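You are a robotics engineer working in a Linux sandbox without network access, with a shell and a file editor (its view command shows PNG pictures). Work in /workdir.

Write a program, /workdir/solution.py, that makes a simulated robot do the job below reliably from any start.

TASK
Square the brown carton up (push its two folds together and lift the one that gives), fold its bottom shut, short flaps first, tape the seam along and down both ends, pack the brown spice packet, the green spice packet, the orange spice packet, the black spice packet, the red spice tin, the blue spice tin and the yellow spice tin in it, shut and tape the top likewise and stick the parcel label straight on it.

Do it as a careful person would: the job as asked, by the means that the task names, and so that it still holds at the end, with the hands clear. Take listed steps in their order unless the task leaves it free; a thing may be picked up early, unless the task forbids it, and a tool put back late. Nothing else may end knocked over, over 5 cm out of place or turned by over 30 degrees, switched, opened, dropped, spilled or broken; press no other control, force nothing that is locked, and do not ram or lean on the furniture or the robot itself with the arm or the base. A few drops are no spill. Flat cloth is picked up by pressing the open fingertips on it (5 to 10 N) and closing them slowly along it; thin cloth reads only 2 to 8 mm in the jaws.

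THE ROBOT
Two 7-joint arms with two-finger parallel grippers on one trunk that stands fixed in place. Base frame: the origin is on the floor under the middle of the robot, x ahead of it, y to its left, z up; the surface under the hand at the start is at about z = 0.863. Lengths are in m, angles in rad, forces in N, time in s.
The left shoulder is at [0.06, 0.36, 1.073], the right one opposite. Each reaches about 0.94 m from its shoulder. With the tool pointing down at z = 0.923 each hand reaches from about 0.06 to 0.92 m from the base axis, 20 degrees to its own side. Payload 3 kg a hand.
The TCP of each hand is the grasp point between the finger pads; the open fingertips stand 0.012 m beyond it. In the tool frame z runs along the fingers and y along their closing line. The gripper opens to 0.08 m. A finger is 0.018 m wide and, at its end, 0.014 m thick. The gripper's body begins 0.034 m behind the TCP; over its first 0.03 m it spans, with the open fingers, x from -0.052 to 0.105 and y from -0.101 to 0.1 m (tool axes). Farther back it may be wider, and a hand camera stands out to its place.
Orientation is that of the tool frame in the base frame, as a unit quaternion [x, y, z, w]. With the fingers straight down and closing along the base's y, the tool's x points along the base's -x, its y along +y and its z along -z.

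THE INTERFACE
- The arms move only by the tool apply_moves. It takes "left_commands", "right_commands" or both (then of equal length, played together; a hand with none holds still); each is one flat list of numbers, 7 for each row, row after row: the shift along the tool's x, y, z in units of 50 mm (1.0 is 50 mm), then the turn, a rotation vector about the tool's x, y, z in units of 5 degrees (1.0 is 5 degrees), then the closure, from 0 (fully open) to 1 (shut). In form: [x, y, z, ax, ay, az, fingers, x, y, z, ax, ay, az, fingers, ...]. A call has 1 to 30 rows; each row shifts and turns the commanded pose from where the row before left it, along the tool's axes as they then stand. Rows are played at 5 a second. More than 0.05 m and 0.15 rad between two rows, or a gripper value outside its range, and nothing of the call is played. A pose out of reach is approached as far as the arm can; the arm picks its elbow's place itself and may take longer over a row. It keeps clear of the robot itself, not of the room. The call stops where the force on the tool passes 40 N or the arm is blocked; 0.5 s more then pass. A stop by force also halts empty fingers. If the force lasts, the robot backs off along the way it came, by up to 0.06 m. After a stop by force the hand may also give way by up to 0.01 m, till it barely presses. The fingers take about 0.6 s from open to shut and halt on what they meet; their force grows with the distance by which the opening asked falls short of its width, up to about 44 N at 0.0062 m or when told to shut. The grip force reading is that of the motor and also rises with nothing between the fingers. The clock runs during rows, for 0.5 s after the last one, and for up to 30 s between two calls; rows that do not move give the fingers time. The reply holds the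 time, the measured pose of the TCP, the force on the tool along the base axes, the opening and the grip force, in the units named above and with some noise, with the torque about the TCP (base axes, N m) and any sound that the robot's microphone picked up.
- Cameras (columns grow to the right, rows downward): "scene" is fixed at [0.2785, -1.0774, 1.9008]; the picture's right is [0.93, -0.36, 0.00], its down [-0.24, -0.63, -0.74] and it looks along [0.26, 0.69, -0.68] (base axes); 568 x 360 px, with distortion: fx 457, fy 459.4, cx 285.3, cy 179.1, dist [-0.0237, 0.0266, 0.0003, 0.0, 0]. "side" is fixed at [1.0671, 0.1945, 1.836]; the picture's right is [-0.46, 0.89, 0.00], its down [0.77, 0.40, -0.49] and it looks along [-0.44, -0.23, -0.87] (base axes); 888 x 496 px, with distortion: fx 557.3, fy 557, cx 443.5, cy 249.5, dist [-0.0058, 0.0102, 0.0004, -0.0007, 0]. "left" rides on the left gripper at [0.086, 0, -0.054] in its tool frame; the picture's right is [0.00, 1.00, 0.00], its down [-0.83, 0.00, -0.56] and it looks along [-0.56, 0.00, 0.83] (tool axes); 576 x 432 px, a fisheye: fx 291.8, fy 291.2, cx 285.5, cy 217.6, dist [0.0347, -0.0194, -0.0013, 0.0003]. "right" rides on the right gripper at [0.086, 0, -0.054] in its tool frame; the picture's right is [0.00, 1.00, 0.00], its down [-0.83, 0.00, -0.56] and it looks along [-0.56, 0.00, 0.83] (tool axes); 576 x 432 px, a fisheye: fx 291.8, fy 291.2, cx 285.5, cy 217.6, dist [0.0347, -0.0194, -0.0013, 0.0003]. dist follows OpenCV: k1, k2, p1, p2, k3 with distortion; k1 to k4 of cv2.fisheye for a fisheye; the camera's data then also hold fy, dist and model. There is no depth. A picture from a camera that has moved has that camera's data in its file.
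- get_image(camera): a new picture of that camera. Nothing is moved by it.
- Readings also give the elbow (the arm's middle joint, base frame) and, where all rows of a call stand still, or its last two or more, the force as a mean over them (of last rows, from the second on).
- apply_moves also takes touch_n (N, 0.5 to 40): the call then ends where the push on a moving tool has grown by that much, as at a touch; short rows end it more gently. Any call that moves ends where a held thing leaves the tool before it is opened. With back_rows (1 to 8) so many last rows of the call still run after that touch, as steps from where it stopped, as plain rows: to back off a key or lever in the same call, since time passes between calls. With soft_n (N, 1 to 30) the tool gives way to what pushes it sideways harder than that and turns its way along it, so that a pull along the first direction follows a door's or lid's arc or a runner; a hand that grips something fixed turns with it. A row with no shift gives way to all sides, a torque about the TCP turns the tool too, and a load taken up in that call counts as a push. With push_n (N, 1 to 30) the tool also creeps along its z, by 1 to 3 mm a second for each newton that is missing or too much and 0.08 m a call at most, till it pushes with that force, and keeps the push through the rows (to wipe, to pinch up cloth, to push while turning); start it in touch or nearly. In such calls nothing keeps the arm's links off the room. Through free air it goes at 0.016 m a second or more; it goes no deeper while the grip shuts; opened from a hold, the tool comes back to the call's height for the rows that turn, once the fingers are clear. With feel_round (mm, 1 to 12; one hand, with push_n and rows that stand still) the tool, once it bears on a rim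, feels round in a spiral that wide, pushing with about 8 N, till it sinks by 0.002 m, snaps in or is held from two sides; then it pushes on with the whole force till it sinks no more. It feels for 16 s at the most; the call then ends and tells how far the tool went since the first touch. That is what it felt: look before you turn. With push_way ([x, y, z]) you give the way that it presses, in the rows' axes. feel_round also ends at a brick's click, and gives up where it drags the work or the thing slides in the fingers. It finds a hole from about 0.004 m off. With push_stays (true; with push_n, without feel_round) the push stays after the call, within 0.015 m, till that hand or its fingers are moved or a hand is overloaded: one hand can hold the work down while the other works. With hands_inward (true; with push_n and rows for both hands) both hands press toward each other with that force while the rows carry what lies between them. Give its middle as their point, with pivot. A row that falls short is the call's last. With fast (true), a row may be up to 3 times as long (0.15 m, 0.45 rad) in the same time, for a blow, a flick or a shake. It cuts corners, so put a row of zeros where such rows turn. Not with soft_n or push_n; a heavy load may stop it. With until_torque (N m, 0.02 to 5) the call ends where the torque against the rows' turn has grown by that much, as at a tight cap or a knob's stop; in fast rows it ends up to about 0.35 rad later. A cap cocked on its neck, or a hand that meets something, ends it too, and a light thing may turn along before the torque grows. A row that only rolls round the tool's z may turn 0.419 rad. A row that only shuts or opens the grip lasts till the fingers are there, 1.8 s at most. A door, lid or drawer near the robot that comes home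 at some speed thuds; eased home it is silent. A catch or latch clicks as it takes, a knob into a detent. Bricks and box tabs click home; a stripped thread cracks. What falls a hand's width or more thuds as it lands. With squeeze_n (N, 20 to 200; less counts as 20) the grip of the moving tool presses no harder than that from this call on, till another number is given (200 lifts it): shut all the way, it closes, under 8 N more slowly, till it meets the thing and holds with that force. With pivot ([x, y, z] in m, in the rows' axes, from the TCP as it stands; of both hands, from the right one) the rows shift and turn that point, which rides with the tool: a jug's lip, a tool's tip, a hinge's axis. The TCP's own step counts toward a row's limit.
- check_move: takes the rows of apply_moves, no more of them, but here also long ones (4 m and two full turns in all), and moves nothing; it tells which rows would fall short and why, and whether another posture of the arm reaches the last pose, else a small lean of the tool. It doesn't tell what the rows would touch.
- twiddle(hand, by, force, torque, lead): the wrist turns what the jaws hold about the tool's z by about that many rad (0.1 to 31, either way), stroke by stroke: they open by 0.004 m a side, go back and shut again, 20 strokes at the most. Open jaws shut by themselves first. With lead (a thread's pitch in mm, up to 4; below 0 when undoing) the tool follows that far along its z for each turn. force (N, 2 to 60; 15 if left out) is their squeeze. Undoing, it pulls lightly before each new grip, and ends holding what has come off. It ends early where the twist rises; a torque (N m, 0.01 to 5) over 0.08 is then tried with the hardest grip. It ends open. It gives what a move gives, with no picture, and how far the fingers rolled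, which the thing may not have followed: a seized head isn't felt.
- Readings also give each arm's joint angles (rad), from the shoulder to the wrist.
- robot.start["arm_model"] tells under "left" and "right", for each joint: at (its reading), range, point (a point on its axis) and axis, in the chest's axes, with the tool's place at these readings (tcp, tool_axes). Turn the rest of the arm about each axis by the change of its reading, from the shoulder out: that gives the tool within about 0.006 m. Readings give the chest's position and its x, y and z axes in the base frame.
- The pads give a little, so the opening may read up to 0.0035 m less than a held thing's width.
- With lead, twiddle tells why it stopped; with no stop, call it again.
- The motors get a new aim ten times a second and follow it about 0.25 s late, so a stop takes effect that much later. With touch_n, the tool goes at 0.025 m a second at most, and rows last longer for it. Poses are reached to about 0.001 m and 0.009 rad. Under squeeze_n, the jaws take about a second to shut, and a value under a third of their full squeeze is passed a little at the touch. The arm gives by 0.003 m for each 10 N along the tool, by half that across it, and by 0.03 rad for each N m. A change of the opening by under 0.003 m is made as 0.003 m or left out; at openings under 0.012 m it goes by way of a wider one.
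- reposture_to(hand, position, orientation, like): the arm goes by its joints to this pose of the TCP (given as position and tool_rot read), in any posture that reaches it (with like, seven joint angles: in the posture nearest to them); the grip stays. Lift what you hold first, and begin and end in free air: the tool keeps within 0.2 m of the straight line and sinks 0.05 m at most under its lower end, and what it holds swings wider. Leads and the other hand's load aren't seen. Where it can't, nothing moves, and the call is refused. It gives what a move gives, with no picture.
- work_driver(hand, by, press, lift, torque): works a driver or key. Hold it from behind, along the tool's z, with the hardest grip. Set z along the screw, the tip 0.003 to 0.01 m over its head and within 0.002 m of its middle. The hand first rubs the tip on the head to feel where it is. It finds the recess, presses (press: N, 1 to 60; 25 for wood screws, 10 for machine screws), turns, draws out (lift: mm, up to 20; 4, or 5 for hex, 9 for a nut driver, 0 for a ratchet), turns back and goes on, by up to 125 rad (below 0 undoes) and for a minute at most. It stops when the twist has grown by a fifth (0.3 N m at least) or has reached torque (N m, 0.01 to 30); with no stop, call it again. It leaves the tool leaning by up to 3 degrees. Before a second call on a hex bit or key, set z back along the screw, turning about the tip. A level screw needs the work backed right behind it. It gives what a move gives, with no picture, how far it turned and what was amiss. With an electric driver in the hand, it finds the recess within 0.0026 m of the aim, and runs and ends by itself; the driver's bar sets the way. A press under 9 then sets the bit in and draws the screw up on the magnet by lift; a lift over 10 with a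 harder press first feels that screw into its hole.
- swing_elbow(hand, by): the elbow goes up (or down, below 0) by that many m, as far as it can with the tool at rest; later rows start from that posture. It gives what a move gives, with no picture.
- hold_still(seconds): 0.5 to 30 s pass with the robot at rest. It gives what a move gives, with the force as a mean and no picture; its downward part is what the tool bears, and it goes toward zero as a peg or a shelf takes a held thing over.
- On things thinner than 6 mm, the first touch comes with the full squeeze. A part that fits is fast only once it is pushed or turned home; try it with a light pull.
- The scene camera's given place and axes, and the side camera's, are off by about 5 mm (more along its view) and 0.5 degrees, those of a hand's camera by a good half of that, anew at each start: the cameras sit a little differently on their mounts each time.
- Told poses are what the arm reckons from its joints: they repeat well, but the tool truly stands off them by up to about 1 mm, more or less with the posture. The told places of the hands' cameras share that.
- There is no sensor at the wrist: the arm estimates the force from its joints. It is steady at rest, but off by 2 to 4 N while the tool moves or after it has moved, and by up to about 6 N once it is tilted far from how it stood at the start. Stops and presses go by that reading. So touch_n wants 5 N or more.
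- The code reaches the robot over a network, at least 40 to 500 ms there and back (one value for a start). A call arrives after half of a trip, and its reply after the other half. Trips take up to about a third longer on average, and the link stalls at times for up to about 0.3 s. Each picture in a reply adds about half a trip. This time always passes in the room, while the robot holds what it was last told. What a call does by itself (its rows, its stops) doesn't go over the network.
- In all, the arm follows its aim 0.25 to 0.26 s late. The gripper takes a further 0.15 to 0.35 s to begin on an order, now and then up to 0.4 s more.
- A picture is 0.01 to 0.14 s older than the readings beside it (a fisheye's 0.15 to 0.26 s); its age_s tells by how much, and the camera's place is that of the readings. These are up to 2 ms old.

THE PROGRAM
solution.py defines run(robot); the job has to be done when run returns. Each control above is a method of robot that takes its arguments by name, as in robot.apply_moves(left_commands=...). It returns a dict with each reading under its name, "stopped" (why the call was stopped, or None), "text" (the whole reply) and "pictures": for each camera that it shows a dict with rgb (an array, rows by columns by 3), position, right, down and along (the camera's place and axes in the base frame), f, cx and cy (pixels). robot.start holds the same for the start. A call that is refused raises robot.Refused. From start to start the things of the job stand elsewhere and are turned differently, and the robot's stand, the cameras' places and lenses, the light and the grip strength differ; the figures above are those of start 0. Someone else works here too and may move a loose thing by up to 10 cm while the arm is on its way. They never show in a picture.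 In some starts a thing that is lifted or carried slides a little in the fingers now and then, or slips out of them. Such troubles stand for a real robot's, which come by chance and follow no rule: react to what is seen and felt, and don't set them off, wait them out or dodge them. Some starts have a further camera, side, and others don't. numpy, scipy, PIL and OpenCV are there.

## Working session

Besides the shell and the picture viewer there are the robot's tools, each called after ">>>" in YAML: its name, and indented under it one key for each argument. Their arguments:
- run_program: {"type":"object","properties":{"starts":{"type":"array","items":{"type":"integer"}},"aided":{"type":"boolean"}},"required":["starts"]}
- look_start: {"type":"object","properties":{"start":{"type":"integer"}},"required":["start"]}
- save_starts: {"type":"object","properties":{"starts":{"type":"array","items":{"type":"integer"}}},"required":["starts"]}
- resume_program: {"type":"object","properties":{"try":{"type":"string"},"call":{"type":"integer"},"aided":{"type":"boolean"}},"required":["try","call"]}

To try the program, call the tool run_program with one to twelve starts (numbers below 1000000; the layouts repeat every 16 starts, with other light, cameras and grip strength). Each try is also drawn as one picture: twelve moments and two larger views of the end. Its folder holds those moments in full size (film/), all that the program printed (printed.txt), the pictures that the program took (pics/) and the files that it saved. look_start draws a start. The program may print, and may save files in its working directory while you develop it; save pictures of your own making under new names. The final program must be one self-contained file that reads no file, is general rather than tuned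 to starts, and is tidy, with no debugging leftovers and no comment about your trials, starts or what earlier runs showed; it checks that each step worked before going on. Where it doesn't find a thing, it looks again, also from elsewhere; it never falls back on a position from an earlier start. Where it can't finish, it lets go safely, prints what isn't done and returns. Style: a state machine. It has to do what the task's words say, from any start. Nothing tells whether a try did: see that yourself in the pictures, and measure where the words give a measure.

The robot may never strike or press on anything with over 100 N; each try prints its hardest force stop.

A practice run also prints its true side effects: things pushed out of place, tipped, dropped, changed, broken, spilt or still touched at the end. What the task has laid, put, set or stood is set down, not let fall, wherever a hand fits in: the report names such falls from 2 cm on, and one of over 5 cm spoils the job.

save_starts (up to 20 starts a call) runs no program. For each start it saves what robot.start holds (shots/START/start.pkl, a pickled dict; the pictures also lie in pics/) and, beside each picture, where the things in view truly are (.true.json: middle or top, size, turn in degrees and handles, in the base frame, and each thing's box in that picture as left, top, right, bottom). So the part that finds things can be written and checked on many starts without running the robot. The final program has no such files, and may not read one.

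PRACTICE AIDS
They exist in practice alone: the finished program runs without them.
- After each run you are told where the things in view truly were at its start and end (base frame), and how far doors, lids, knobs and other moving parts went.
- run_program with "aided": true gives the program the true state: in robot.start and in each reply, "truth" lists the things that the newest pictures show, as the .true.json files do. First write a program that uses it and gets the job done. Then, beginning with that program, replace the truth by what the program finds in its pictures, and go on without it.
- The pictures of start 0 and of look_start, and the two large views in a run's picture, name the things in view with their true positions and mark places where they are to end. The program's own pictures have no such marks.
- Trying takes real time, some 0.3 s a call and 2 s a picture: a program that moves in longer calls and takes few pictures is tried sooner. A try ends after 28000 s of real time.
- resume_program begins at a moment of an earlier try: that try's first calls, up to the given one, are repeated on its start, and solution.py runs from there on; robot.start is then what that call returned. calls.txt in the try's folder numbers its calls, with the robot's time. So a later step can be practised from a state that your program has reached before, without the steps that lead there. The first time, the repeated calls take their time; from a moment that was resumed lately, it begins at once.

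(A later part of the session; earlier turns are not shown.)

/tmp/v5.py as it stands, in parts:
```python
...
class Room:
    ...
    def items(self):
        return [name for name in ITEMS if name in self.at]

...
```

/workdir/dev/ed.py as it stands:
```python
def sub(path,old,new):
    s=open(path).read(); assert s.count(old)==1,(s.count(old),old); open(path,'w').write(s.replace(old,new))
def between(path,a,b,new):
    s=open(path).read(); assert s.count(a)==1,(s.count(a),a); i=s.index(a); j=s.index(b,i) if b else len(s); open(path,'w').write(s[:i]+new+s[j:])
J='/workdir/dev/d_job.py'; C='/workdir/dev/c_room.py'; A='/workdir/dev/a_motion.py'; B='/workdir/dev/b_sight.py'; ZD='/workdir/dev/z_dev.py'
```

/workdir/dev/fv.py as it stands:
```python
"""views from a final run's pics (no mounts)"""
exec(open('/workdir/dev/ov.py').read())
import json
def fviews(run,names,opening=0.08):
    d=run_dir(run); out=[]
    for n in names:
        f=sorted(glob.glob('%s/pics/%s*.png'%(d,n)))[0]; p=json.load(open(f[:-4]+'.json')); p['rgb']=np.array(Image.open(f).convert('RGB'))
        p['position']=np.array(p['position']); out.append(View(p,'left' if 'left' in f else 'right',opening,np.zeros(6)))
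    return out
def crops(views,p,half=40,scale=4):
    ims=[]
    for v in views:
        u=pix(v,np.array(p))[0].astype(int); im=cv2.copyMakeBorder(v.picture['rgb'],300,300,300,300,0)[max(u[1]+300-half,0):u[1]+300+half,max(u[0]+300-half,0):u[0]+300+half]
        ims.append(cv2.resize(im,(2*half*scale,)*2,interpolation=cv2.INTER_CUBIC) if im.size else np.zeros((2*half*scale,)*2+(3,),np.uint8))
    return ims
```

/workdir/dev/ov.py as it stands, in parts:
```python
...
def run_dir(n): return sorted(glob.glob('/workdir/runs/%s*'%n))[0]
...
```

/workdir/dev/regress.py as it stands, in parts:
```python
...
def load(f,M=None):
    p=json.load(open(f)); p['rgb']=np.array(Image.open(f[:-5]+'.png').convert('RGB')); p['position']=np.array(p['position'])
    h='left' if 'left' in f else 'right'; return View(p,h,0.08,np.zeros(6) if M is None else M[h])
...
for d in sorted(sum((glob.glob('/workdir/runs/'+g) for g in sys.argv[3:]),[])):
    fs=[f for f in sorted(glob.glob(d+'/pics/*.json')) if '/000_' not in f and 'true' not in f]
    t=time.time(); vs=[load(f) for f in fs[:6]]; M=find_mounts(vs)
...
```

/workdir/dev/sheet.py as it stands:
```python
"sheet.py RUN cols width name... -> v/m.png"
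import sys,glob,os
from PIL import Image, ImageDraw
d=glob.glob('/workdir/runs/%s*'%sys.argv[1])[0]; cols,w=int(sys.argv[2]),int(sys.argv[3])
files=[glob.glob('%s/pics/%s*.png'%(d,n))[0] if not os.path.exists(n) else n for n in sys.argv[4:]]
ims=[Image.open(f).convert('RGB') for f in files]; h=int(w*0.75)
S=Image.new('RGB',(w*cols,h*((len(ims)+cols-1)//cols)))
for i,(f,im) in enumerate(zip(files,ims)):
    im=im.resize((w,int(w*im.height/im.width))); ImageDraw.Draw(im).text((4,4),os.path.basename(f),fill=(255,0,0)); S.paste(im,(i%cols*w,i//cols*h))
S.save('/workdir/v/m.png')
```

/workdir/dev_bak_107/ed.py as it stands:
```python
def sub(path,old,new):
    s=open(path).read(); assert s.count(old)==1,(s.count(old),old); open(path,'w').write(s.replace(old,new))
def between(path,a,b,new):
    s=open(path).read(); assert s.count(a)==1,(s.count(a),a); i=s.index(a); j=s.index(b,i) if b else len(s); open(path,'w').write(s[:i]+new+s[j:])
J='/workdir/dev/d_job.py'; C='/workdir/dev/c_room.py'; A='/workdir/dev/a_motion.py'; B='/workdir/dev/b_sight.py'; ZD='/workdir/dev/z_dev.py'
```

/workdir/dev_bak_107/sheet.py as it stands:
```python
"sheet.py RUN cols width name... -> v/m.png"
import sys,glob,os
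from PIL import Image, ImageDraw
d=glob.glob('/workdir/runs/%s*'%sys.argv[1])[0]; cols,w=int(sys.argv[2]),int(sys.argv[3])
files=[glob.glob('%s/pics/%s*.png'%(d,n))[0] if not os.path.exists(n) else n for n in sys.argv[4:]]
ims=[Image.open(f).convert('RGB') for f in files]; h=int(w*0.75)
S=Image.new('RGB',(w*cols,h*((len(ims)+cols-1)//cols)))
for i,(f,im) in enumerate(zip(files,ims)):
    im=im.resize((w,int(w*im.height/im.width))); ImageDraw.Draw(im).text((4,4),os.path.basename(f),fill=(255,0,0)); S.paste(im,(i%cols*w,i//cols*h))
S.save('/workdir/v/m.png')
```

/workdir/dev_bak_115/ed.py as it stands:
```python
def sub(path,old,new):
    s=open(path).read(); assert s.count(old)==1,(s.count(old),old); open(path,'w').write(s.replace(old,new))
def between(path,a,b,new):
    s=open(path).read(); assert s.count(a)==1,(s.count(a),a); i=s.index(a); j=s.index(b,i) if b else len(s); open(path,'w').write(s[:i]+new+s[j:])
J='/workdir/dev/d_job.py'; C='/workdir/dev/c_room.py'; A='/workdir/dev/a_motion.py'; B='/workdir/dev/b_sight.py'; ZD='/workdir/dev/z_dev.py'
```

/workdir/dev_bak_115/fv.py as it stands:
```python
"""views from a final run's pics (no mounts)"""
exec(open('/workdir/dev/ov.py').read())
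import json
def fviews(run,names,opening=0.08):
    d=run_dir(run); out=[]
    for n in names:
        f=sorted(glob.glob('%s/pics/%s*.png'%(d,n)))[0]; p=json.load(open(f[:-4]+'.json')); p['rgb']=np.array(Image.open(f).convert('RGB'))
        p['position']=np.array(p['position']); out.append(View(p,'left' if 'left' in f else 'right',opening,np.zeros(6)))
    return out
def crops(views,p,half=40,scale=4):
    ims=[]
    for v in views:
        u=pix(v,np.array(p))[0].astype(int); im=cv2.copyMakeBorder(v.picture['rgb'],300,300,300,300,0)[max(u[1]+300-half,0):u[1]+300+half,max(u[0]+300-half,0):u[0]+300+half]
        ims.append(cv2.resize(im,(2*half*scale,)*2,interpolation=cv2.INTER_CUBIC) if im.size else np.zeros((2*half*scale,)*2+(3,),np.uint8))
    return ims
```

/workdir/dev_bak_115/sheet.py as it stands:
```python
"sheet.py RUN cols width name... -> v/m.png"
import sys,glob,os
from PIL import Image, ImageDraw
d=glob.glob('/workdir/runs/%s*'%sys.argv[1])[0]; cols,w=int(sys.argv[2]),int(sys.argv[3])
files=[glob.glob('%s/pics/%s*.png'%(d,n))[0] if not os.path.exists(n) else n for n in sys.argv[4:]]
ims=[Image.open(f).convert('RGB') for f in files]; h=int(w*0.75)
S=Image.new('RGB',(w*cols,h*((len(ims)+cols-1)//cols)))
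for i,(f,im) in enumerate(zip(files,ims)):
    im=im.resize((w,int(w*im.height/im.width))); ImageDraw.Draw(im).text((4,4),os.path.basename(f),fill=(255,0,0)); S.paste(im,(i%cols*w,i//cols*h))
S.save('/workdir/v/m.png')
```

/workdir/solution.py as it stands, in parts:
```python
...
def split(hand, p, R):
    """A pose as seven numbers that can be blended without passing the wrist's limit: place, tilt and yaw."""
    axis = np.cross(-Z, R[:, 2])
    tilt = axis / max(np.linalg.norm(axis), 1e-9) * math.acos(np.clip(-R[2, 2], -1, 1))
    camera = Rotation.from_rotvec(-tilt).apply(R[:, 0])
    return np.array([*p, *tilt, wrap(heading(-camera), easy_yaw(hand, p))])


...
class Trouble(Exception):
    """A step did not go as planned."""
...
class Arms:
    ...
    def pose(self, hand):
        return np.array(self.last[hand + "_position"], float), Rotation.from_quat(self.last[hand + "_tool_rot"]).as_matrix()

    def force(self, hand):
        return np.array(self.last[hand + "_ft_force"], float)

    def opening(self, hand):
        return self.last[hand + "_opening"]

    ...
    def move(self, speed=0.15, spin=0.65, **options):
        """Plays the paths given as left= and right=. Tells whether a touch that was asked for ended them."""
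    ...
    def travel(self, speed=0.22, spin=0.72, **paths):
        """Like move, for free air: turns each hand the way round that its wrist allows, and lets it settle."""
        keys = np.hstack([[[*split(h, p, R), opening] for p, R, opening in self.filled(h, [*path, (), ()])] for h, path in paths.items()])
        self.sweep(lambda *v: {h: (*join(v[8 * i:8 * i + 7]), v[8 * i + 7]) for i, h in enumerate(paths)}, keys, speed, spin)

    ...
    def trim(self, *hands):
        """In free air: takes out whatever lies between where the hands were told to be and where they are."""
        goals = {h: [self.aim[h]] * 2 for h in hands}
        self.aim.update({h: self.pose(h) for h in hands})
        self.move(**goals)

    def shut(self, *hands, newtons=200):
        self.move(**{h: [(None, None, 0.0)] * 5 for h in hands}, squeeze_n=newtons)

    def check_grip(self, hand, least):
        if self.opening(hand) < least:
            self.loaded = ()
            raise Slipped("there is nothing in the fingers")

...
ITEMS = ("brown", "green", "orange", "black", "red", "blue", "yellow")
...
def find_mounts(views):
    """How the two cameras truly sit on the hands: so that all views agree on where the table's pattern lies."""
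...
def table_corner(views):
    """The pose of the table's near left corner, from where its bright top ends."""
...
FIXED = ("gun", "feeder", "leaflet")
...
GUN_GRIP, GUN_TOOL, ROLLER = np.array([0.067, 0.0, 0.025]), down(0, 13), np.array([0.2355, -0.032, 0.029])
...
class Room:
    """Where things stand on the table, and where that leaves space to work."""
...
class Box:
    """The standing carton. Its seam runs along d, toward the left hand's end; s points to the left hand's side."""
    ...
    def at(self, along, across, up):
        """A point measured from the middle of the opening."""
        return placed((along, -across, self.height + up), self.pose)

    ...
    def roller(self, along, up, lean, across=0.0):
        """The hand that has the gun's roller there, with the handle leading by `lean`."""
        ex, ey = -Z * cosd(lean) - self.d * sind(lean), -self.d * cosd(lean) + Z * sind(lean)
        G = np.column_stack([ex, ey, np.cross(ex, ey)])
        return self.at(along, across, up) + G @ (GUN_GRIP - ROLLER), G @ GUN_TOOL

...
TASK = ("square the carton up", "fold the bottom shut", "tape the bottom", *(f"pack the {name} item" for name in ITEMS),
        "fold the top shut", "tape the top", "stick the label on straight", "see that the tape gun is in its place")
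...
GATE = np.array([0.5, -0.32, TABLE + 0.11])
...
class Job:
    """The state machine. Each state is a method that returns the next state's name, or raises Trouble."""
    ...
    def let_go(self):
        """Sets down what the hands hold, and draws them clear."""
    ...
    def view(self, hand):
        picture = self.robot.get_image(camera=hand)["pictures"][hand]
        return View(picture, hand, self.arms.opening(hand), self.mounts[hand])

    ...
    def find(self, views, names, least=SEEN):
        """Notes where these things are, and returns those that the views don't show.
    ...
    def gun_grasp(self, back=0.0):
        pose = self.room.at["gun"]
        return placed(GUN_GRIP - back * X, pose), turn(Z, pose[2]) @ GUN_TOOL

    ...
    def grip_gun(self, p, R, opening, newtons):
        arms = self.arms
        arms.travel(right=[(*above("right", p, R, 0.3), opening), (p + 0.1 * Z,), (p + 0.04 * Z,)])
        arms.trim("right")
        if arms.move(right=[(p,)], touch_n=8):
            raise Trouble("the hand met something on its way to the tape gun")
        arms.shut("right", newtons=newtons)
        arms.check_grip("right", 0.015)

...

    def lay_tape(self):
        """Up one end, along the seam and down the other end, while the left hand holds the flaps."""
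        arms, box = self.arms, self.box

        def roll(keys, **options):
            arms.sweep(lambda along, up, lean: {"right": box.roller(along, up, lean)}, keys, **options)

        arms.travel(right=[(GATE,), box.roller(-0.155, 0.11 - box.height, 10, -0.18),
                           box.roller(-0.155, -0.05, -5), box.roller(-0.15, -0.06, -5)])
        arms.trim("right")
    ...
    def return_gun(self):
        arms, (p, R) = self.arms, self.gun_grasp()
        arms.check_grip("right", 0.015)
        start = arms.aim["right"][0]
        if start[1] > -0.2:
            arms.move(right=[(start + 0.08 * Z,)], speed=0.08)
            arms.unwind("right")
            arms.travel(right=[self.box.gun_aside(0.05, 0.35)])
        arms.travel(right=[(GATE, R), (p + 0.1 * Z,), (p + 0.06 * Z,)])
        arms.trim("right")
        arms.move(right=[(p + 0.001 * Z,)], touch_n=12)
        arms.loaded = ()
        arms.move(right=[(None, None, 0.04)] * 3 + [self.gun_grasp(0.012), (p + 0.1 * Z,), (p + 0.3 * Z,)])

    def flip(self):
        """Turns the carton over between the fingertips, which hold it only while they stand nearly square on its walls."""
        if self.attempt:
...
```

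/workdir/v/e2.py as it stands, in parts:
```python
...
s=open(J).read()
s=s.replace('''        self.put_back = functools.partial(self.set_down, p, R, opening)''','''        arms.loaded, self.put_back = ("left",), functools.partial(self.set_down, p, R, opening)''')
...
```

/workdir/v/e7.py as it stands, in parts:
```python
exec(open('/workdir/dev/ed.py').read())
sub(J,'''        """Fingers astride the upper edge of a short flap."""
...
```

>>> resume_program:
  try: "116_start110"
  call: 431

```text
start 110: the program ran to its end; ended at 940 s after 4 calls; force stops 0; side effects: parcel back top is still touched; parcel front top is still touched; parcel gun is still touched; picture: runs/117_start110/film.png
truly, at the start (base frame, m): brown carton middle [0.636, -0.056, 0.865], turned -80.0 degrees; spice packet middle [0.773, 0.138, 0.882], turned 167.0 degrees; brown carton inside top [0.593, -0.064, 0.951], turned -80.0 degrees; spice packet middle [0.828, 0.215, 0.882], turned 14.0 degrees; spice packet middle [0.415, 0.107, 0.882], turned 137.0 degrees; spice packet middle [0.704, 0.316, 0.882], turned -113.0 degrees; spice tin middle [0.676, 0.222, 0.882], turned -61.0 degrees; spice tin middle [0.581, 0.179, 0.882], turned -94.0 degrees; spice tin middle [0.561, 0.303, 0.882], turned -105.0 degrees; parcel label middle [0.676, -0.613, 0.938], turned -89.0 degrees; brown carton back wall middle [0.666, -0.223, 0.875], turned to 178.0 degrees (shut 90.0, open 0.0); brown carton back bottom flap middle [0.574, -0.24, 0.875], turned to 0.0 degrees (shut 90.0, open 0.0); brown carton right wall middle [0.672, -0.258, 0.868], turned to 2.0 degrees (shut 90.0, open 0.0); brown carton back top flap middle [0.758, -0.207, 0.875], turned to 0.0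 degrees (shut 90.0, open 0.0); brown carton right bottom flap middle [0.584, -0.274, 0.868], turned to -0.0 degrees (shut 90.0, open 0.0); brown carton left wall middle [0.63, -0.022, 0.872], turned to 2.0 degrees (shut 90.0, open 0.0)
truly, at the end (base frame, m): brown carton middle [0.534, -0.066, 0.915], turned 176.0 degrees; spice packet middle [0.495, 0.064, 0.889], turned 76.0 degrees; parcel label middle [0.676, -0.613, 0.938], turned -89.0 degrees; brown carton right top flap middle [0.46, 0.026, 0.962], turned to 90.0 degrees (shut 90.0, open 0.0); brown carton back top flap middle [0.541, 0.064, 0.966], turned to 90.3 degrees (shut 90.0, open 0.0); brown carton front top flap middle [0.537, -0.023, 0.966], turned to 90.3 degrees (shut 90.0, open 0.0); brown carton right wall middle [0.417, 0.028, 0.915], turned to 89.6 degrees (shut 90.0, open 0.0); red tape gun middle [0.742, -0.012, 1.009], turned -134.0 degrees; brown carton back wall middle [0.544, 0.107, 0.915], turned to 90.4 degrees (shut 90.0, open 0.0); brown carton left top flap middle [0.617, 0.015, 0.962], turned to 90.0 degrees (shut 90.0, open 0.0); brown carton left wall middle [0.66, 0.013, 0.915], turned to 89.6 degrees (shut 90.0, open 0.0); carton leaflet middle [0.965, -0.105, 0.996], turned -93.0 degrees; cutlery drawer middle [0.433, -0.134, 0.703], slid to 0.0 (shut 0.0, open 0.288)
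truly, parts that move: brown carton back wall turns from 90 (shut) to 0 (open) degrees: 178 at the start, 48.1 to 178 on the way, 90.4 at the end; brown carton back bottom flap turns from 90 (shut) to 0 (open) degrees: 0 at the start, -0.6 to 90.3 on the way, 90 at the end; brown carton right wall turns from 90 (shut) to 0 (open) degrees: 2 at the start, 2 to 131.9 on the way, 89.6 at the end; brown carton back top flap turns from 90 (shut) to 0 (open) degrees: 0 at the start, 0 to 90.3 on the way, 90.3 at the end; brown carton right bottom flap turns from 90 (shut) to 0 (open) degrees: -0 at the start, -1.2 to 119.7 on the way, 89.7 at the end; brown carton left wall turns from 90 (shut) to 0 (open) degrees: 2 at the start, 2 to 131.9 on the way, 89.6 at the end; brown carton front bottom flap turns from 90 (shut) to 0 (open) degrees: 0 at the start, 0 to 90.3 on the way, 90 at the end; brown carton left bottom flap turns from 90 (shut) to 0 (open) degrees: 0 at the start, -0.6 to 118.2 on the way, 89.7 at the end
t: 939.4
left_position: [0.4691, 0.0252, 0.9816]
left_tool_rot: [0.037, 0.984, -0.006, 0.175]
left_ft_force: [-2.2, 3.0, 13.9]
left_mean force: [-2.18, 2.87, 13.86]
left_still pressing with: 14
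left_torque: [-0.04, -0.11, 0.17]
left_opening: 0.0395
left_grip_force: 0.1
left_joint angles: [-0.504, -0.077, 1.211, 2.447, -0.318, 0.457, 0.906]
left_elbow: [0.101, 0.295, 1.3897]
right_position: [0.7363, 0.0133, 1.0867]
right_tool_rot: [0.59, 0.51, 0.432, -0.453]
right_ft_force: [6.4, 1.7, 22.0]
right_mean force: [6.29, 1.72, 22.03]
right_torque: [-0.08, 0.52, 0.37]
right_opening: 0.0223
right_grip_force: 42.4
right_joint angles: [0.513, 0.604, -0.284, 1.508, 1.674, 1.264, 1.194]
right_elbow: [0.2839, -0.26, 1.2878]
right joints allow a turn about the tool's z of: [0.873, -4.712]
chest position: [-0.0004, 0.0001, 1.0728]
chest axes: [[1.0, 0.0, 0.0006], [0.0, 1.0, -0.0002], [-0.0006, 0.0002, 1.0]]
```

```bash
cd /workdir; cp final_v4.py solution.py; ls runs/117_start110/pics; cat /tmp/old.txt /tmp/new.txt; ps aux | grep regress | head -3
```

```text
483_scene.json
483_scene.png
484_right.json
484_right.png
485_left.json
485_left.png
486_side.json
486_side.png
107_start80 [] 11
107_start81 [] 11
107_start82 [] 11
107_start83 [] 11
107_start84 [] 11
107_start85 [] 12
107_start86 [] 11
107_start87 [] 11
107_start88 [] 11
107_start89 [] 11
107_start90 [] 11
107_start91 [] 12
115_start100 [] 11
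115_start101 [] 11
115_start87 [] 11
115_start88 [] 11
115_start92 [] 11
115_start93 [] 11
115_start94 [] 11
115_start95 [] 11
115_start96 [] 11
115_start97 [] 11
115_start98 [] 11
115_start99 [] 10
116_start102 [] 11
116_start103 [] 11
116_start104 [] 11
116_start105 [] 10
116_start106 [] 11
116_start107 [] 11
116_start108 [] 12
116_start109 [] 12
116_start110 [] 10
116_start111 [] 12
116_start112 [] 11
116_start95 [] 11
107_start80 [] 17
107_start81 [] 17
107_start82 [] 17
107_start83 [] 17
107_start84 [] 17
107_start85 [] 17
107_start86 [] 18
107_start87 [] 18
107_start88 [] 18
107_start89 [] 17
107_start90 [] 17
107_start91 [] 18
115_start100 [] 17
115_start101 [] 17
115_start87 [] 18
115_start88 [] 17
115_start92 [] 17
115_start93 [] 18
115_start94 [] 17
115_start95 [] 18
115_start96 [] 17
115_start97 [] 16
115_start98 [] 18
115_start99 [] 18
116_start102 [] 17
116_start103 [] 17
116_start104 [] 18
116_start105 [] 18
116_start106 [] 17
116_start107 [] 18
116_start108 [] 17
116_start109 [] 15
116_start110 [] 16
116_start111 [] 17
116_start112 [] 17
116_start95 [] 17
agent    21586  0.0  0.0   4320  2640 ?        S    22:39   0:00 grep regress
```

```bash
cd /workdir; python3 dev/sheet.py 117_start110 2 640 483_scene 486_side 484_right 485_left; cat > /tmp/cmp.py <<'E'
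import pickle,numpy as np
o,n=(pickle.load(open('/tmp/%s.pkl'%k,'rb')) for k in ('old','new'))
low={}
for key in o:
    for name in o[key]:
        (p,s),(q,t)=o[key][name],n[key][name]
        d=np.hypot(*(p[:2]-q[:2]))
        if key[1]=='survey':
            low.setdefault(name,[]).append((s,t))
            if d>0.003: print('SURVEY',key[0][14:],name,np.round(p,3),round(s,2),np.round(q,3),round(t,2))
        elif max(s,t)>0.14 and (d>0.006 or min(s,t)<0.14): print(key[0][14:],key[1],name,np.round(p,3),round(s,2),'->',np.round(q,3),round(t,2))
print({k:np.round(np.min(v,axis=0),2).tolist() for k,v in low.items()}, len(o))
E
python3 /tmp/cmp.py
```

```text
SURVEY 107_start85 black [0.759 0.373 0.391] 0.23 [ 0.772  0.385 89.842] 0.37
116_start95 354_left black [ 0.638 -0.257 25.666] 0.19 -> [ 0.602  0.061 51.773] 0.25
116_start95 354_left brown [ 0.587  0.295 96.473] 0.12 -> [  0.573   0.286 170.989] 0.14
116_start95 376_left black [ 0.639 -0.256 24.359] 0.19 -> [ 0.601  0.061 51.69 ] 0.26
{'gun': [0.54, 0.54], 'leaflet': [0.47, 0.47], 'flat': [0.39, 0.39], 'feeder': [0.34, 0.34], 'green': [0.38, 0.38], 'yellow': [0.31, 0.31], 'orange': [0.36, 0.36], 'black': [0.23, 0.29], 'brown': [0.3, 0.3], 'red': [0.22, 0.22], 'blue': [0.28, 0.28]} 94
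```

View /workdir/v/m.png

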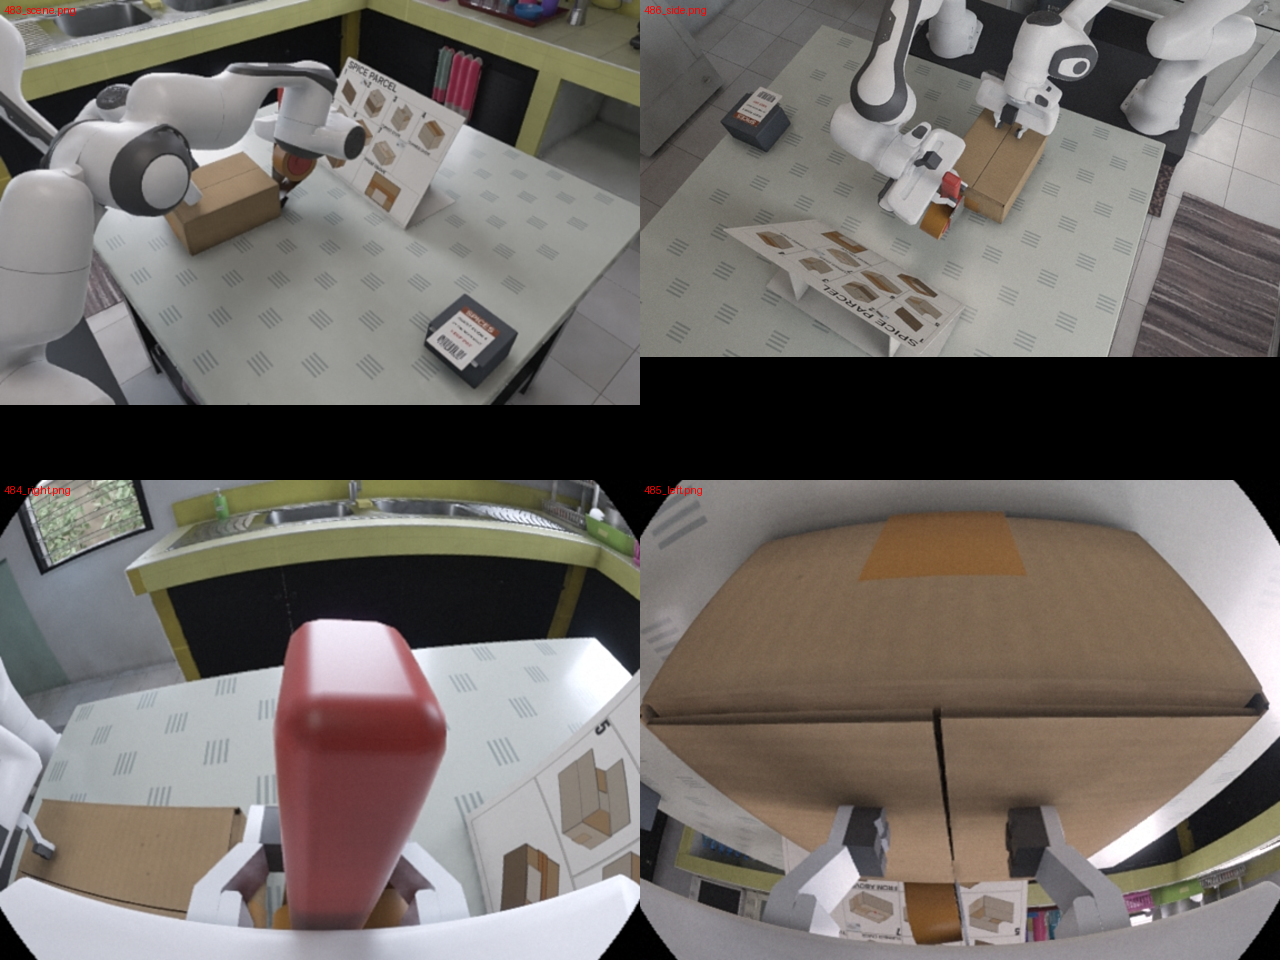

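```bash
cd /workdir
(cat dev/[a-y]_*.py; cat <<'E'
def run(robot):
    job=Job(robot); arms=job.arms; job.side="top"; job.box=box=Box((0.539,0.02,176),0.103)
    arms.told_opening["right"]=0
    def shot(tag):
        robot.get_image(camera="right"); print(tag,arms.pose("right")[0],arms.opening("right"),arms.force("right"))
    shot("gripped")
    p,R=arms.aim["right"]
    arms.move(right=[(p + 0.03 * Z,), (p + 0.1 * Z,)], speed=0.1)
    shot("lifted")
    arms.travel(right=[(GATE,), box.roller(-0.155, 0.11 - box.height, 10, -0.18)])
    shot("upright"); robot.get_image(camera="scene")
    arms.travel(right=[box.roller(-0.155, -0.01, -5)])
    shot("at the end"); robot.get_image(camera="scene")
E
) > solution.py
```

```text
(no output)
```

>>> resume_program:
  try: "116_start110"
  call: 428

```text
start 110: the program ran to its end; ended at 940 s after 9 calls; force stops 0; side effects: parcel back top is still touched; parcel front top is still touched; parcel gun is still touched; picture: runs/118_start110/film.png
truly, at the start (base frame, m): brown carton middle [0.636, -0.056, 0.865], turned -80.0 degrees; spice packet middle [0.773, 0.138, 0.882], turned 167.0 degrees; brown carton inside top [0.593, -0.064, 0.951], turned -80.0 degrees; spice packet middle [0.828, 0.215, 0.882], turned 14.0 degrees; spice packet middle [0.415, 0.107, 0.882], turned 137.0 degrees; spice packet middle [0.704, 0.316, 0.882], turned -113.0 degrees; spice tin middle [0.676, 0.222, 0.882], turned -61.0 degrees; spice tin middle [0.581, 0.179, 0.882], turned -94.0 degrees; spice tin middle [0.561, 0.303, 0.882], turned -105.0 degrees; parcel label middle [0.676, -0.613, 0.938], turned -89.0 degrees; brown carton back wall middle [0.666, -0.223, 0.875], turned to 178.0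 degrees (shut 90.0, open 0.0); brown carton back bottom flap middle [0.574, -0.24, 0.875], turned to 0.0 degrees (shut 90.0, open 0.0); brown carton right wall middle [0.672, -0.258, 0.868], turned to 2.0 degrees (shut 90.0, open 0.0); brown carton back top flap middle [0.758, -0.207, 0.875], turned to 0.0 degrees (shut 90.0, open 0.0); brown carton right bottom flap middle [0.584, -0.274, 0.868], turned to -0.0 degrees (shut 90.0, open 0.0); brown carton left wall middle [0.63, -0.022, 0.872], turned to 2.0 degrees (shut 90.0, open 0.0)
truly, at the end (base frame, m): brown carton middle [0.534, -0.066, 0.915], turned 176.0 degrees; spice packet middle [0.628, 0.059, 0.889], turned -73.0 degrees; brown carton inside top [0.539, 0.02, 0.871], turned 176.0 degrees; spice packet middle [0.45, 0.072, 0.889], turned 76.0 degrees; spice packet middle [0.495, 0.064, 0.889], turned 76.0 degrees; spice packet middle [0.555, 0.055, 0.887], turned 86.0 degrees; spice tin middle [0.63, -0.013, 0.89], turned -106.0 degrees; spice tin middle [0.448, -0.006, 0.89], turned -128.0 degrees; spice tin middle [0.54, -0.009, 0.886], turned -141.0 degrees; parcel label middle [0.676, -0.613, 0.938], turned -89.0 degrees; brown carton right top flap middle [0.46, 0.026, 0.962], turned to 90.0 degrees (shut 90.0, open 0.0); brown carton back top flap middle [0.541, 0.064, 0.966], turned to 90.3 degrees (shut 90.0, open 0.0); brown carton front top flap middle [0.537, -0.023, 0.966], turned to 90.3 degrees (shut 90.0, open 0.0); brown carton right wall middle [0.417, 0.028, 0.915], turned to 89.6 degrees (shut 90.0, open 0.0); brown carton back wall middle [0.544, 0.107, 0.915], turned to 90.4 degrees (shut 90.0, open 0.0); red tape gun middle [0.742, -0.014, 1.009], turned -142.0 degrees
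truly, parts that move: brown carton back wall turns from 90 (shut) to 0 (open) degrees: 178 at the start, 48.1 to 178 on the way, 90.4 at the end; brown carton back bottom flap turns from 90 (shut) to 0 (open) degrees: 0 at the start, -0.6 to 90.3 on the way, 90 at the end; brown carton right wall turns from 90 (shut) to 0 (open) degrees: 2 at the start, 2 to 131.9 on the way, 89.6 at the end; brown carton back top flap turns from 90 (shut) to 0 (open) degrees: 0 at the start, 0 to 90.3 on the way, 90.3 at the end; brown carton right bottom flap turns from 90 (shut) to 0 (open) degrees: -0 at the start, -1.2 to 119.7 on the way, 89.7 at the end; brown carton left wall turns from 90 (shut) to 0 (open) degrees: 2 at the start, 2 to 131.9 on the way, 89.6 at the end; brown carton front bottom flap turns from 90 (shut) to 0 (open) degrees: 0 at the start, 0 to 90.3 on the way, 90 at the end; brown carton left bottom flap turns from 90 (shut) to 0 (open) degrees: 0 at the start, -0.6 to 118.2 on the way, 89.7 at the end
gripped [ 0.753  -0.437   0.8874] 0.022 [-1.1 -0.3  1.3]
lifted [ 0.7532 -0.4368  0.987 ] 0.022 [ 0.8 -1.5 -4.2]
upright [ 0.6842 -0.1672  1.1452] 0.022 [ 0.9 -0.7 -5.5]
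at the end [0.7403 0.01   1.1233] 0.0227 [1.3 0.  0.8]
```

```bash
cd /workdir; cp final_v4.py solution.py; ls runs/118_start110/pics/*.png; python3 dev/sheet.py 118_start110 2 576 $(ls runs/118_start110/pics/*_right.png)
```

```text
runs/118_start110/pics/480_right.png
runs/118_start110/pics/482_right.png
runs/118_start110/pics/484_right.png
runs/118_start110/pics/485_scene.png
runs/118_start110/pics/487_right.png
runs/118_start110/pics/488_scene.png
```

View /workdir/v/m.png

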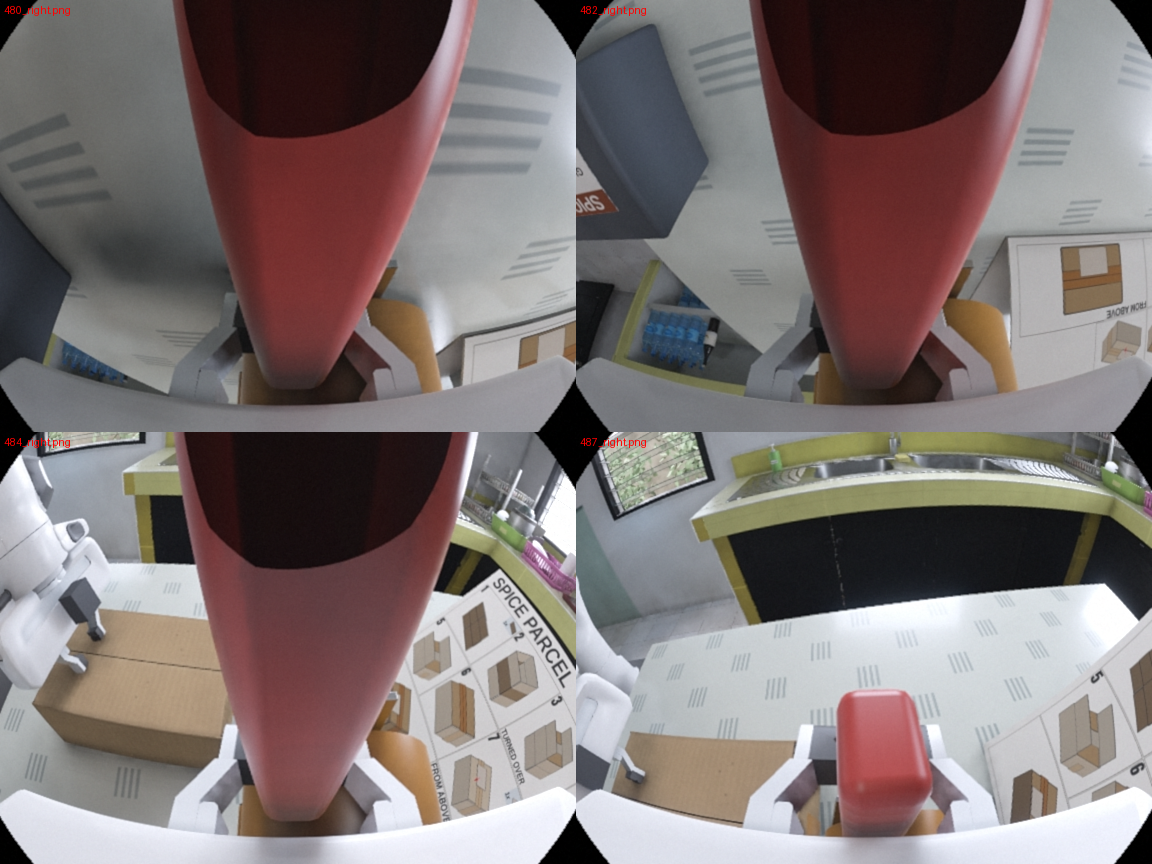

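```bash
cd /workdir; python3 - <<'E'
import glob,numpy as np
from PIL import Image
for f in sorted(glob.glob('/workdir/runs/11[78]_start110/pics/*_right.png')):
    print(f[-30:],np.array(Image.open(f).convert('RGB'))[:60,260:340].mean((0,1)).round())
E
cat > /tmp/e.py <<'E'
exec(open('/workdir/dev/ed.py').read())
sub(J,'''    def lay_tape(self):
''','''    def gun_has_slid(self):
        """Whether the hand's camera sees past the end of the red handle, which fills the top of its picture in a proper grip."""
        red, green, _ = self.view("right").picture["rgb"][:60, 260:340].mean((0, 1))
        return green > 0.8 * red + 10

    def lay_tape(self):
''')
sub(J,'''        arms.trim("right")
        arms.heard, grip =''','''        if self.gun_has_slid():
            raise Trouble("the tape gun has slid in the fingers")
        arms.trim("right")
        arms.heard, grip =''')
sub(J,'''        arms, (p, R) = self.arms, self.gun_grasp()
        arms.check_grip("right", 0.015)
        start = arms.aim["right"][0]
''','''        """Lays the gun where it was taken from. One that has slid in the fingers would trail, so it is laid down in the open."""
        arms = self.arms
        arms.check_grip("right", 0.015)
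        if slid := self.gun_has_slid():
            self.room.at["gun"] = (GATE - GUN_GRIP) * [1, 1, 0]
        start, (p, R) = arms.aim["right"][0], self.gun_grasp()
''')
sub(J,'''[self.gun_grasp(0.012), (p + 0.1 * Z,), (p + 0.3 * Z,)])
''','''[self.gun_grasp(0.012), (p + 0.1 * Z,), (p + 0.3 * Z,)])
        if slid:
            raise Trouble("the tape gun has slid in the fingers")
''')
E
python3 /tmp/e.py
cat > dev/state110.py <<'E'
exec(open('/workdir/dev/fv.py').read())
import sys
run=sys.argv[1]; d=run_dir(run)
fs=[f.split('/')[-1][:-5] for f in sorted(glob.glob(d+'/pics/*.json')) if '/000_' not in f][:6]
vs=fviews(run,fs); M=find_mounts(vs)
job=Job.__new__(Job); job.room=room=Room(); job.lifted=set(); room.corner=table_corner(vs); job.find(vs,FIXED)
print('def restored(robot):\n    job=Job(robot); room=job.room')
print('    room.corner=%r'%(tuple(map(float,room.corner)),))
print('    room.at={k:np.array(v) for k,v in %r.items()}; room.form={k:k for k in room.at}'%{k:np.round(v,4).tolist() for k,v in room.at.items()})
print('    job.mounts={k:np.array(v) for k,v in %r.items()}'%{k:np.round(v,5).tolist() for k,v in M.items()})
print('    job.gun_home=room.at["gun"]\n    return job')
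E
python3 dev/state110.py 116_start110 > /tmp/st.txt; cat /tmp/st.txt
(cat dev/[a-y]_*.py /tmp/st.txt; cat <<'E'
def run(robot):
    job=restored(robot); arms=job.arms; job.side="top"; job.box=box=Box((0.539,0.02,176),0.103); job.room.at["open"]=box.pose
    job.packed=set(ITEMS); job.done=set(TASK[:11]); job.lifted={"gun"}; job.state="tape"; job.attempt=1
    arms.told_opening["right"]=0; arms.loaded=("right",); job.put_back=job.return_gun
    move=arms.move
    def logged(*a,**k):
        try: return move(*a,**k)
        finally:
            if logged.on: robot.get_image(camera="scene"); print(arms.pose("right")[0],arms.opening("right"),arms.force("right"),arms.last["stopped"])
    logged.on=True; arms.move=logged
    p,R=arms.aim["right"]
    arms.move(right=[(p + 0.03 * Z,), (p + 0.1 * Z,)], speed=0.1)
    arms.travel(right=[(GATE,), box.roller(-0.155, 0.11 - box.height, 10, -0.18)])
    arms.travel(right=[box.roller(-0.155, -0.01, -5)])
    print("slid",job.gun_has_slid())
    job.let_go(); logged.on=False
    job.run()
E
) > solution.py
```

```text
17_start110/pics/484_right.png [128. 129. 103.]
18_start110/pics/480_right.png [32. 13. 13.]
18_start110/pics/482_right.png [29. 11. 11.]
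18_start110/pics/484_right.png [22. 13. 14.]
18_start110/pics/487_right.png [144. 146. 118.]
def restored(robot):
    job=Job(robot); room=job.room
    room.corner=(0.23974587339504005, 0.4126183662781506, 2.0)
    room.at={k:np.array(v) for k,v in {'gun': [0.6803, -0.4719, -3.3628], 'leaflet': [0.8696, -0.0976, -3.7899], 'feeder': [0.6739, -0.6144, 0.8197]}.items()}; room.form={k:k for k in room.at}
    job.mounts={k:np.array(v) for k,v in {'left': [0.00603, 0.00213, -0.00187, 0.00101, -0.0014, 0.00259], 'right': [-0.00252, 0.00019, -0.00833, -0.00032, -0.002, -0.00175]}.items()}
    job.gun_home=room.at["gun"]
    return job
```

>>> resume_program:
  try: "116_start110"
  call: 428

```text
start 110: the program crashed; ended at 935 s after 4 calls; force stops 0; side effects: parcel back top is still touched; parcel front top is still touched; picture: runs/119_start110/film.png
truly, at the start (base frame, m): brown carton middle [0.636, -0.056, 0.865], turned -80.0 degrees; spice packet middle [0.773, 0.138, 0.882], turned 167.0 degrees; brown carton inside top [0.593, -0.064, 0.951], turned -80.0 degrees; spice packet middle [0.828, 0.215, 0.882], turned 14.0 degrees; spice packet middle [0.415, 0.107, 0.882], turned 137.0 degrees; spice packet middle [0.704, 0.316, 0.882], turned -113.0 degrees; spice tin middle [0.676, 0.222, 0.882], turned -61.0 degrees; spice tin middle [0.581, 0.179, 0.882], turned -94.0 degrees; spice tin middle [0.561, 0.303, 0.882], turned -105.0 degrees; parcel label middle [0.676, -0.613, 0.938], turned -89.0 degrees; brown carton back wall middle [0.666, -0.223, 0.875], turned to 178.0 degrees (shut 90.0, open 0.0); brown carton back bottom flap middle [0.574, -0.24, 0.875], turned to 0.0 degrees (shut 90.0, open 0.0); brown carton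 right wall middle [0.672, -0.258, 0.868], turned to 2.0 degrees (shut 90.0, open 0.0); brown carton back top flap middle [0.758, -0.207, 0.875], turned to 0.0 degrees (shut 90.0, open 0.0); brown carton right bottom flap middle [0.584, -0.274, 0.868], turned to -0.0 degrees (shut 90.0, open 0.0); brown carton left wall middle [0.63, -0.022, 0.872], turned to 2.0 degrees (shut 90.0, open 0.0)
truly, at the end (base frame, m): brown carton middle [0.534, -0.066, 0.915], turned 176.0 degrees; parcel label middle [0.676, -0.613, 0.938], turned -89.0 degrees; brown carton right top flap middle [0.46, 0.026, 0.962], turned to 90.0 degrees (shut 90.0, open 0.0); brown carton back top flap middle [0.541, 0.064, 0.966], turned to 90.3 degrees (shut 90.0, open 0.0); brown carton front top flap middle [0.537, -0.023, 0.966], turned to 90.3 degrees (shut 90.0, open 0.0); brown carton right wall middle [0.417, 0.028, 0.915], turned to 89.6 degrees (shut 90.0, open 0.0); brown carton back wall middle [0.544, 0.107, 0.915], turned to 90.4 degrees (shut 90.0, open 0.0); red tape gun middle [0.586, -0.284, 0.892], turned 1.0 degrees; brown carton front bottom flap middle [0.537, -0.023, 0.865], turned to 90.0 degrees (shut 90.0, open 0.0); brown carton left top flap middle [0.617, 0.015, 0.962], turned to 90.0 degrees (shut 90.0, open 0.0); brown carton left wall middle [0.661, 0.013, 0.915], turned to 89.6 degrees (shut 90.0, open 0.0); cutlery drawer middle [0.433, -0.134, 0.703], slid to 0.0 (shut 0.0, open 0.288); label feeder middle [0.702, -0.613, 0.9], turned -89.0 degrees; carton leaflet middle [0.965, -0.105, 0.996], turned -93.0 degrees
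truly, parts that move: brown carton back wall turns from 90 (shut) to 0 (open) degrees: 178 at the start, 90.4 to 178 on the way, 90.4 at the end; brown carton back bottom flap turns from 90 (shut) to 0 (open) degrees: 0 at the start, 0 to 0 on the way, 0 at the end; brown carton right wall turns from 90 (shut) to 0 (open) degrees: 2 at the start, 2 to 89.6 on the way, 89.6 at the end; brown carton back top flap turns from 90 (shut) to 0 (open) degrees: 0 at the start, 0 to 90.3 on the way, 90.3 at the end; brown carton right bottom flap turns from 90 (shut) to 0 (open) degrees: -0 at the start, -0 to -0 on the way, -0 at the end; brown carton left wall turns from 90 (shut) to 0 (open) degrees: 2 at the start, 2 to 89.6 on the way, 89.6 at the end; brown carton right top flap turns from 90 (shut) to 0 (open) degrees: 90 at the start, 90 to 90 on the way, 90 at the end; brown carton front top flap turns from 90 (shut) to 0 (open) degrees: 90.3 at the start, 90.3 to 90.3 on the way, 90.3 at the end
[ 0.753  -0.4371  0.987 ] 0.022 [ 0.9 -1.2 -4.2] None
[ 0.5504 -0.2778  1.0198] 0.0 [-0.6 -2.3 -1.6] stopped in row 13 (right hand): the held thing left the tool; the commanded pose is now the measured one
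Traceback (most recent call last):
  File "solution.py", line 1862, in run
    arms.travel(right=[(GATE,), box.roller(-0.155, 0.11 - box.height, 10, -0.18)])
    ~~~~~~~~~~~^^^^^^^^^^^^^^^^^^^^^^^^^^^^^^^^^^^^^^^^^^^^^^^^^^^^^^^^^^^^^^^^^^^
  File "solution.py", line 173, in travel
    self.sweep(lambda *v: {h: (*join(v[8 * i:8 * i + 7]), v[8 * i + 7]) for i, h in enumerate(paths)}, keys, speed, spin)
    ~~~~~~~~~~^^^^^^^^^^^^^^^^^^^^^^^^^^^^^^^^^^^^^^^^^^^^^^^^^^^^^^^^^^^^^^^^^^^^^^^^^^^^^^^^^^^^^^^^^^^^^^^^^^^^^^^^^^^
  File "solution.py", line 168, in sweep
    return self.move(speed, spin, **{h: [step[h] for step in steps] for h in steps[0]}, **options)
           ~~~~~~~~~^^^^^^^^^^^^^^^^^^^^^^^^^^^^^^^^^^^^^^^^^^^^^^^^^^^^^^^^^^^^^^^^^^^^^^^^^^^^^^
  File "solution.py", line 1856, in logged
    try: return move(*a,**k)
                ~~~~^^^^^^^^
  File "solution.py", line 152, in move
    raise Slipped("the held thing has slipped out")
<run_path>.Slipped: the held thing has slipped out
```

```bash
cd /workdir; cat > /tmp/probe.txt <<'E'
def run(robot):
    job=restored(robot); arms=job.arms; job.side="top"; job.box=box=Box((0.539,0.02,176),0.103); job.room.at["open"]=box.pose
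    job.packed=set(ITEMS); job.done=set(TASK[:11]); job.lifted={"gun"}; job.state="tape"; job.attempt=1
    arms.told_opening["right"]=0; arms.loaded=("right",); job.put_back=job.return_gun
    if MORE:
        p,R=arms.aim["right"]
        arms.move(right=[(p+0.004*Z,)],speed=0.02)
        with contextlib.suppress(Slipped): arms.move(right=[(None,None,0.026)]*3+[(p+MORE*Z,)],speed=0.03)
        arms.shut("right"); arms.loaded=("right",)
    move=arms.move
    def logged(*a,**k):
        try: return move(*a,**k)
        finally:
            if logged.on: robot.get_image(camera="scene"); print(arms.pose("right")[0],arms.opening("right"),arms.force("right"),arms.last["stopped"])
    logged.on=True; arms.move=logged
    print("slid",job.gun_has_slid())
    job.let_go(); logged.on=False
    job.run()
E
(cat dev/[a-y]_*.py /tmp/st.txt /tmp/probe.txt; echo "MORE=0") > solution.py
```

```text
(no output)
```

>>> resume_program:
  try: "116_start110"
  call: 431

```text
start 110: the program ran to its end; ended at 1386 s after 173 calls; force stops 0; side effects: none; picture: runs/120_start110/film.png
truly, at the start (base frame, m): brown carton middle [0.636, -0.056, 0.865], turned -80.0 degrees; spice packet middle [0.773, 0.138, 0.882], turned 167.0 degrees; brown carton inside top [0.593, -0.064, 0.951], turned -80.0 degrees; spice packet middle [0.828, 0.215, 0.882], turned 14.0 degrees; spice packet middle [0.415, 0.107, 0.882], turned 137.0 degrees; spice packet middle [0.704, 0.316, 0.882], turned -113.0 degrees; spice tin middle [0.676, 0.222, 0.882], turned -61.0 degrees; spice tin middle [0.581, 0.179, 0.882], turned -94.0 degrees; spice tin middle [0.561, 0.303, 0.882], turned -105.0 degrees; parcel label middle [0.676, -0.613, 0.938], turned -89.0 degrees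; brown carton back wall middle [0.666, -0.223, 0.875], turned to 178.0 degrees (shut 90.0, open 0.0); brown carton back bottom flap middle [0.574, -0.24, 0.875], turned to 0.0 degrees (shut 90.0, open 0.0); brown carton right wall middle [0.672, -0.258, 0.868], turned to 2.0 degrees (shut 90.0, open 0.0); brown carton back top flap middle [0.758, -0.207, 0.875], turned to 0.0 degrees (shut 90.0, open 0.0); brown carton right bottom flap middle [0.584, -0.274, 0.868], turned to -0.0 degrees (shut 90.0, open 0.0); brown carton left wall middle [0.63, -0.022, 0.872], turned to 2.0 degrees (shut 90.0, open 0.0)
truly, at the end (base frame, m): brown carton middle [0.53, -0.065, 0.915], turned 176.0 degrees; parcel label middle [0.532, -0.017, 0.968], turned -94.0 degrees; red tape gun middle [0.777, -0.46, 0.892], turned -3.0 degrees; brown carton back top flap middle [0.538, 0.065, 0.966], turned to 90.2 degrees (shut 90.0, open 0.0); label feeder middle [0.702, -0.613, 0.9], turned -89.0 degrees; brown carton right top flap middle [0.457, 0.027, 0.962], turned to 90.0 degrees (shut 90.0, open 0.0); brown carton left top flap middle [0.614, 0.016, 0.962], turned to 90.0 degrees (shut 90.0, open 0.0); brown carton back wall middle [0.541, 0.108, 0.915], turned to 90.4 degrees (shut 90.0, open 0.0); brown carton front top flap middle [0.533, -0.022, 0.966], turned to 90.2 degrees (shut 90.0, open 0.0)
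truly, parts that move: brown carton back wall turns from 90 (shut) to 0 (open) degrees: 178 at the start, 90.4 to 178 on the way, 90.4 at the end; brown carton back bottom flap turns from 90 (shut) to 0 (open) degrees: 0 at the start, 0 to 0 on the way, 0 at the end; brown carton right wall turns from 90 (shut) to 0 (open) degrees: 2 at the start, 2 to 89.6 on the way, 89.6 at the end; brown carton back top flap turns from 90 (shut) to 0 (open) degrees: 0 at the start, 0 to 90.3 on the way, 90.2 at the end; brown carton right bottom flap turns from 90 (shut) to 0 (open) degrees: -0 at the start, -0 to -0 on the way, -0 at the end; brown carton left wall turns from 90 (shut) to 0 (open) degrees: 2 at the start, 2 to 89.6 on the way, 89.6 at the end; brown carton right top flap turns from 90 (shut) to 0 (open) degrees: 90 at the start, 87.8 to 90 on the way, 90 at the end; brown carton front top flap turns from 90 (shut) to 0 (open) degrees: 90.3 at the start, 52.8 to 90.3 on the way, 90.2 at the end
slid True
[0.7343 0.0118 1.1502] 0.022 [ 1.2 -0.8 -5.4] None
[ 0.4671 -0.2467  1.1965] 0.022 [ 2.5 -0.4 -3.9] None
[ 0.4985 -0.323   0.9327] 0.022 [ 0.8 -0.1 -4.4] None
[ 0.5003 -0.3204  0.9484] 0.022 [ 1.1  0.2 -4.9] None
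[ 0.5004 -0.3196  0.8889] 0.022 [ 0.9 -1.8 -4.4] None
[ 0.5003 -0.3199  1.1875] 0.04 [ 1.1 -1.8 -0.5] None
[ 0.5007 -0.3199  1.1874] 0.04 [ 0.3  0.1 -1.4] None
[ 0.4915 -0.32    1.2265] 0.055 [-1.  -1.4 -0.8] None
[ 0.4916 -0.32    1.2263] 0.055 [-0.2 -1.1 -0.2] None
[ 0.4916 -0.32    1.2263] 0.055 [-0.2 -1.1 -0.2] None
tape: the held thing has slipped out
```

```bash
cd /workdir; (cat dev/[a-y]_*.py /tmp/st.txt /tmp/probe.txt; echo "MORE=0.05") > solution.py; python3 dev/sheet.py 120_start110 3 500 $(ls runs/120_start110/pics/*_scene.png | sed -n 2,6p) $(ls runs/120_start110/film/* | tail -1); cp v/m.png v/a.png
```

```text
(no output)
```

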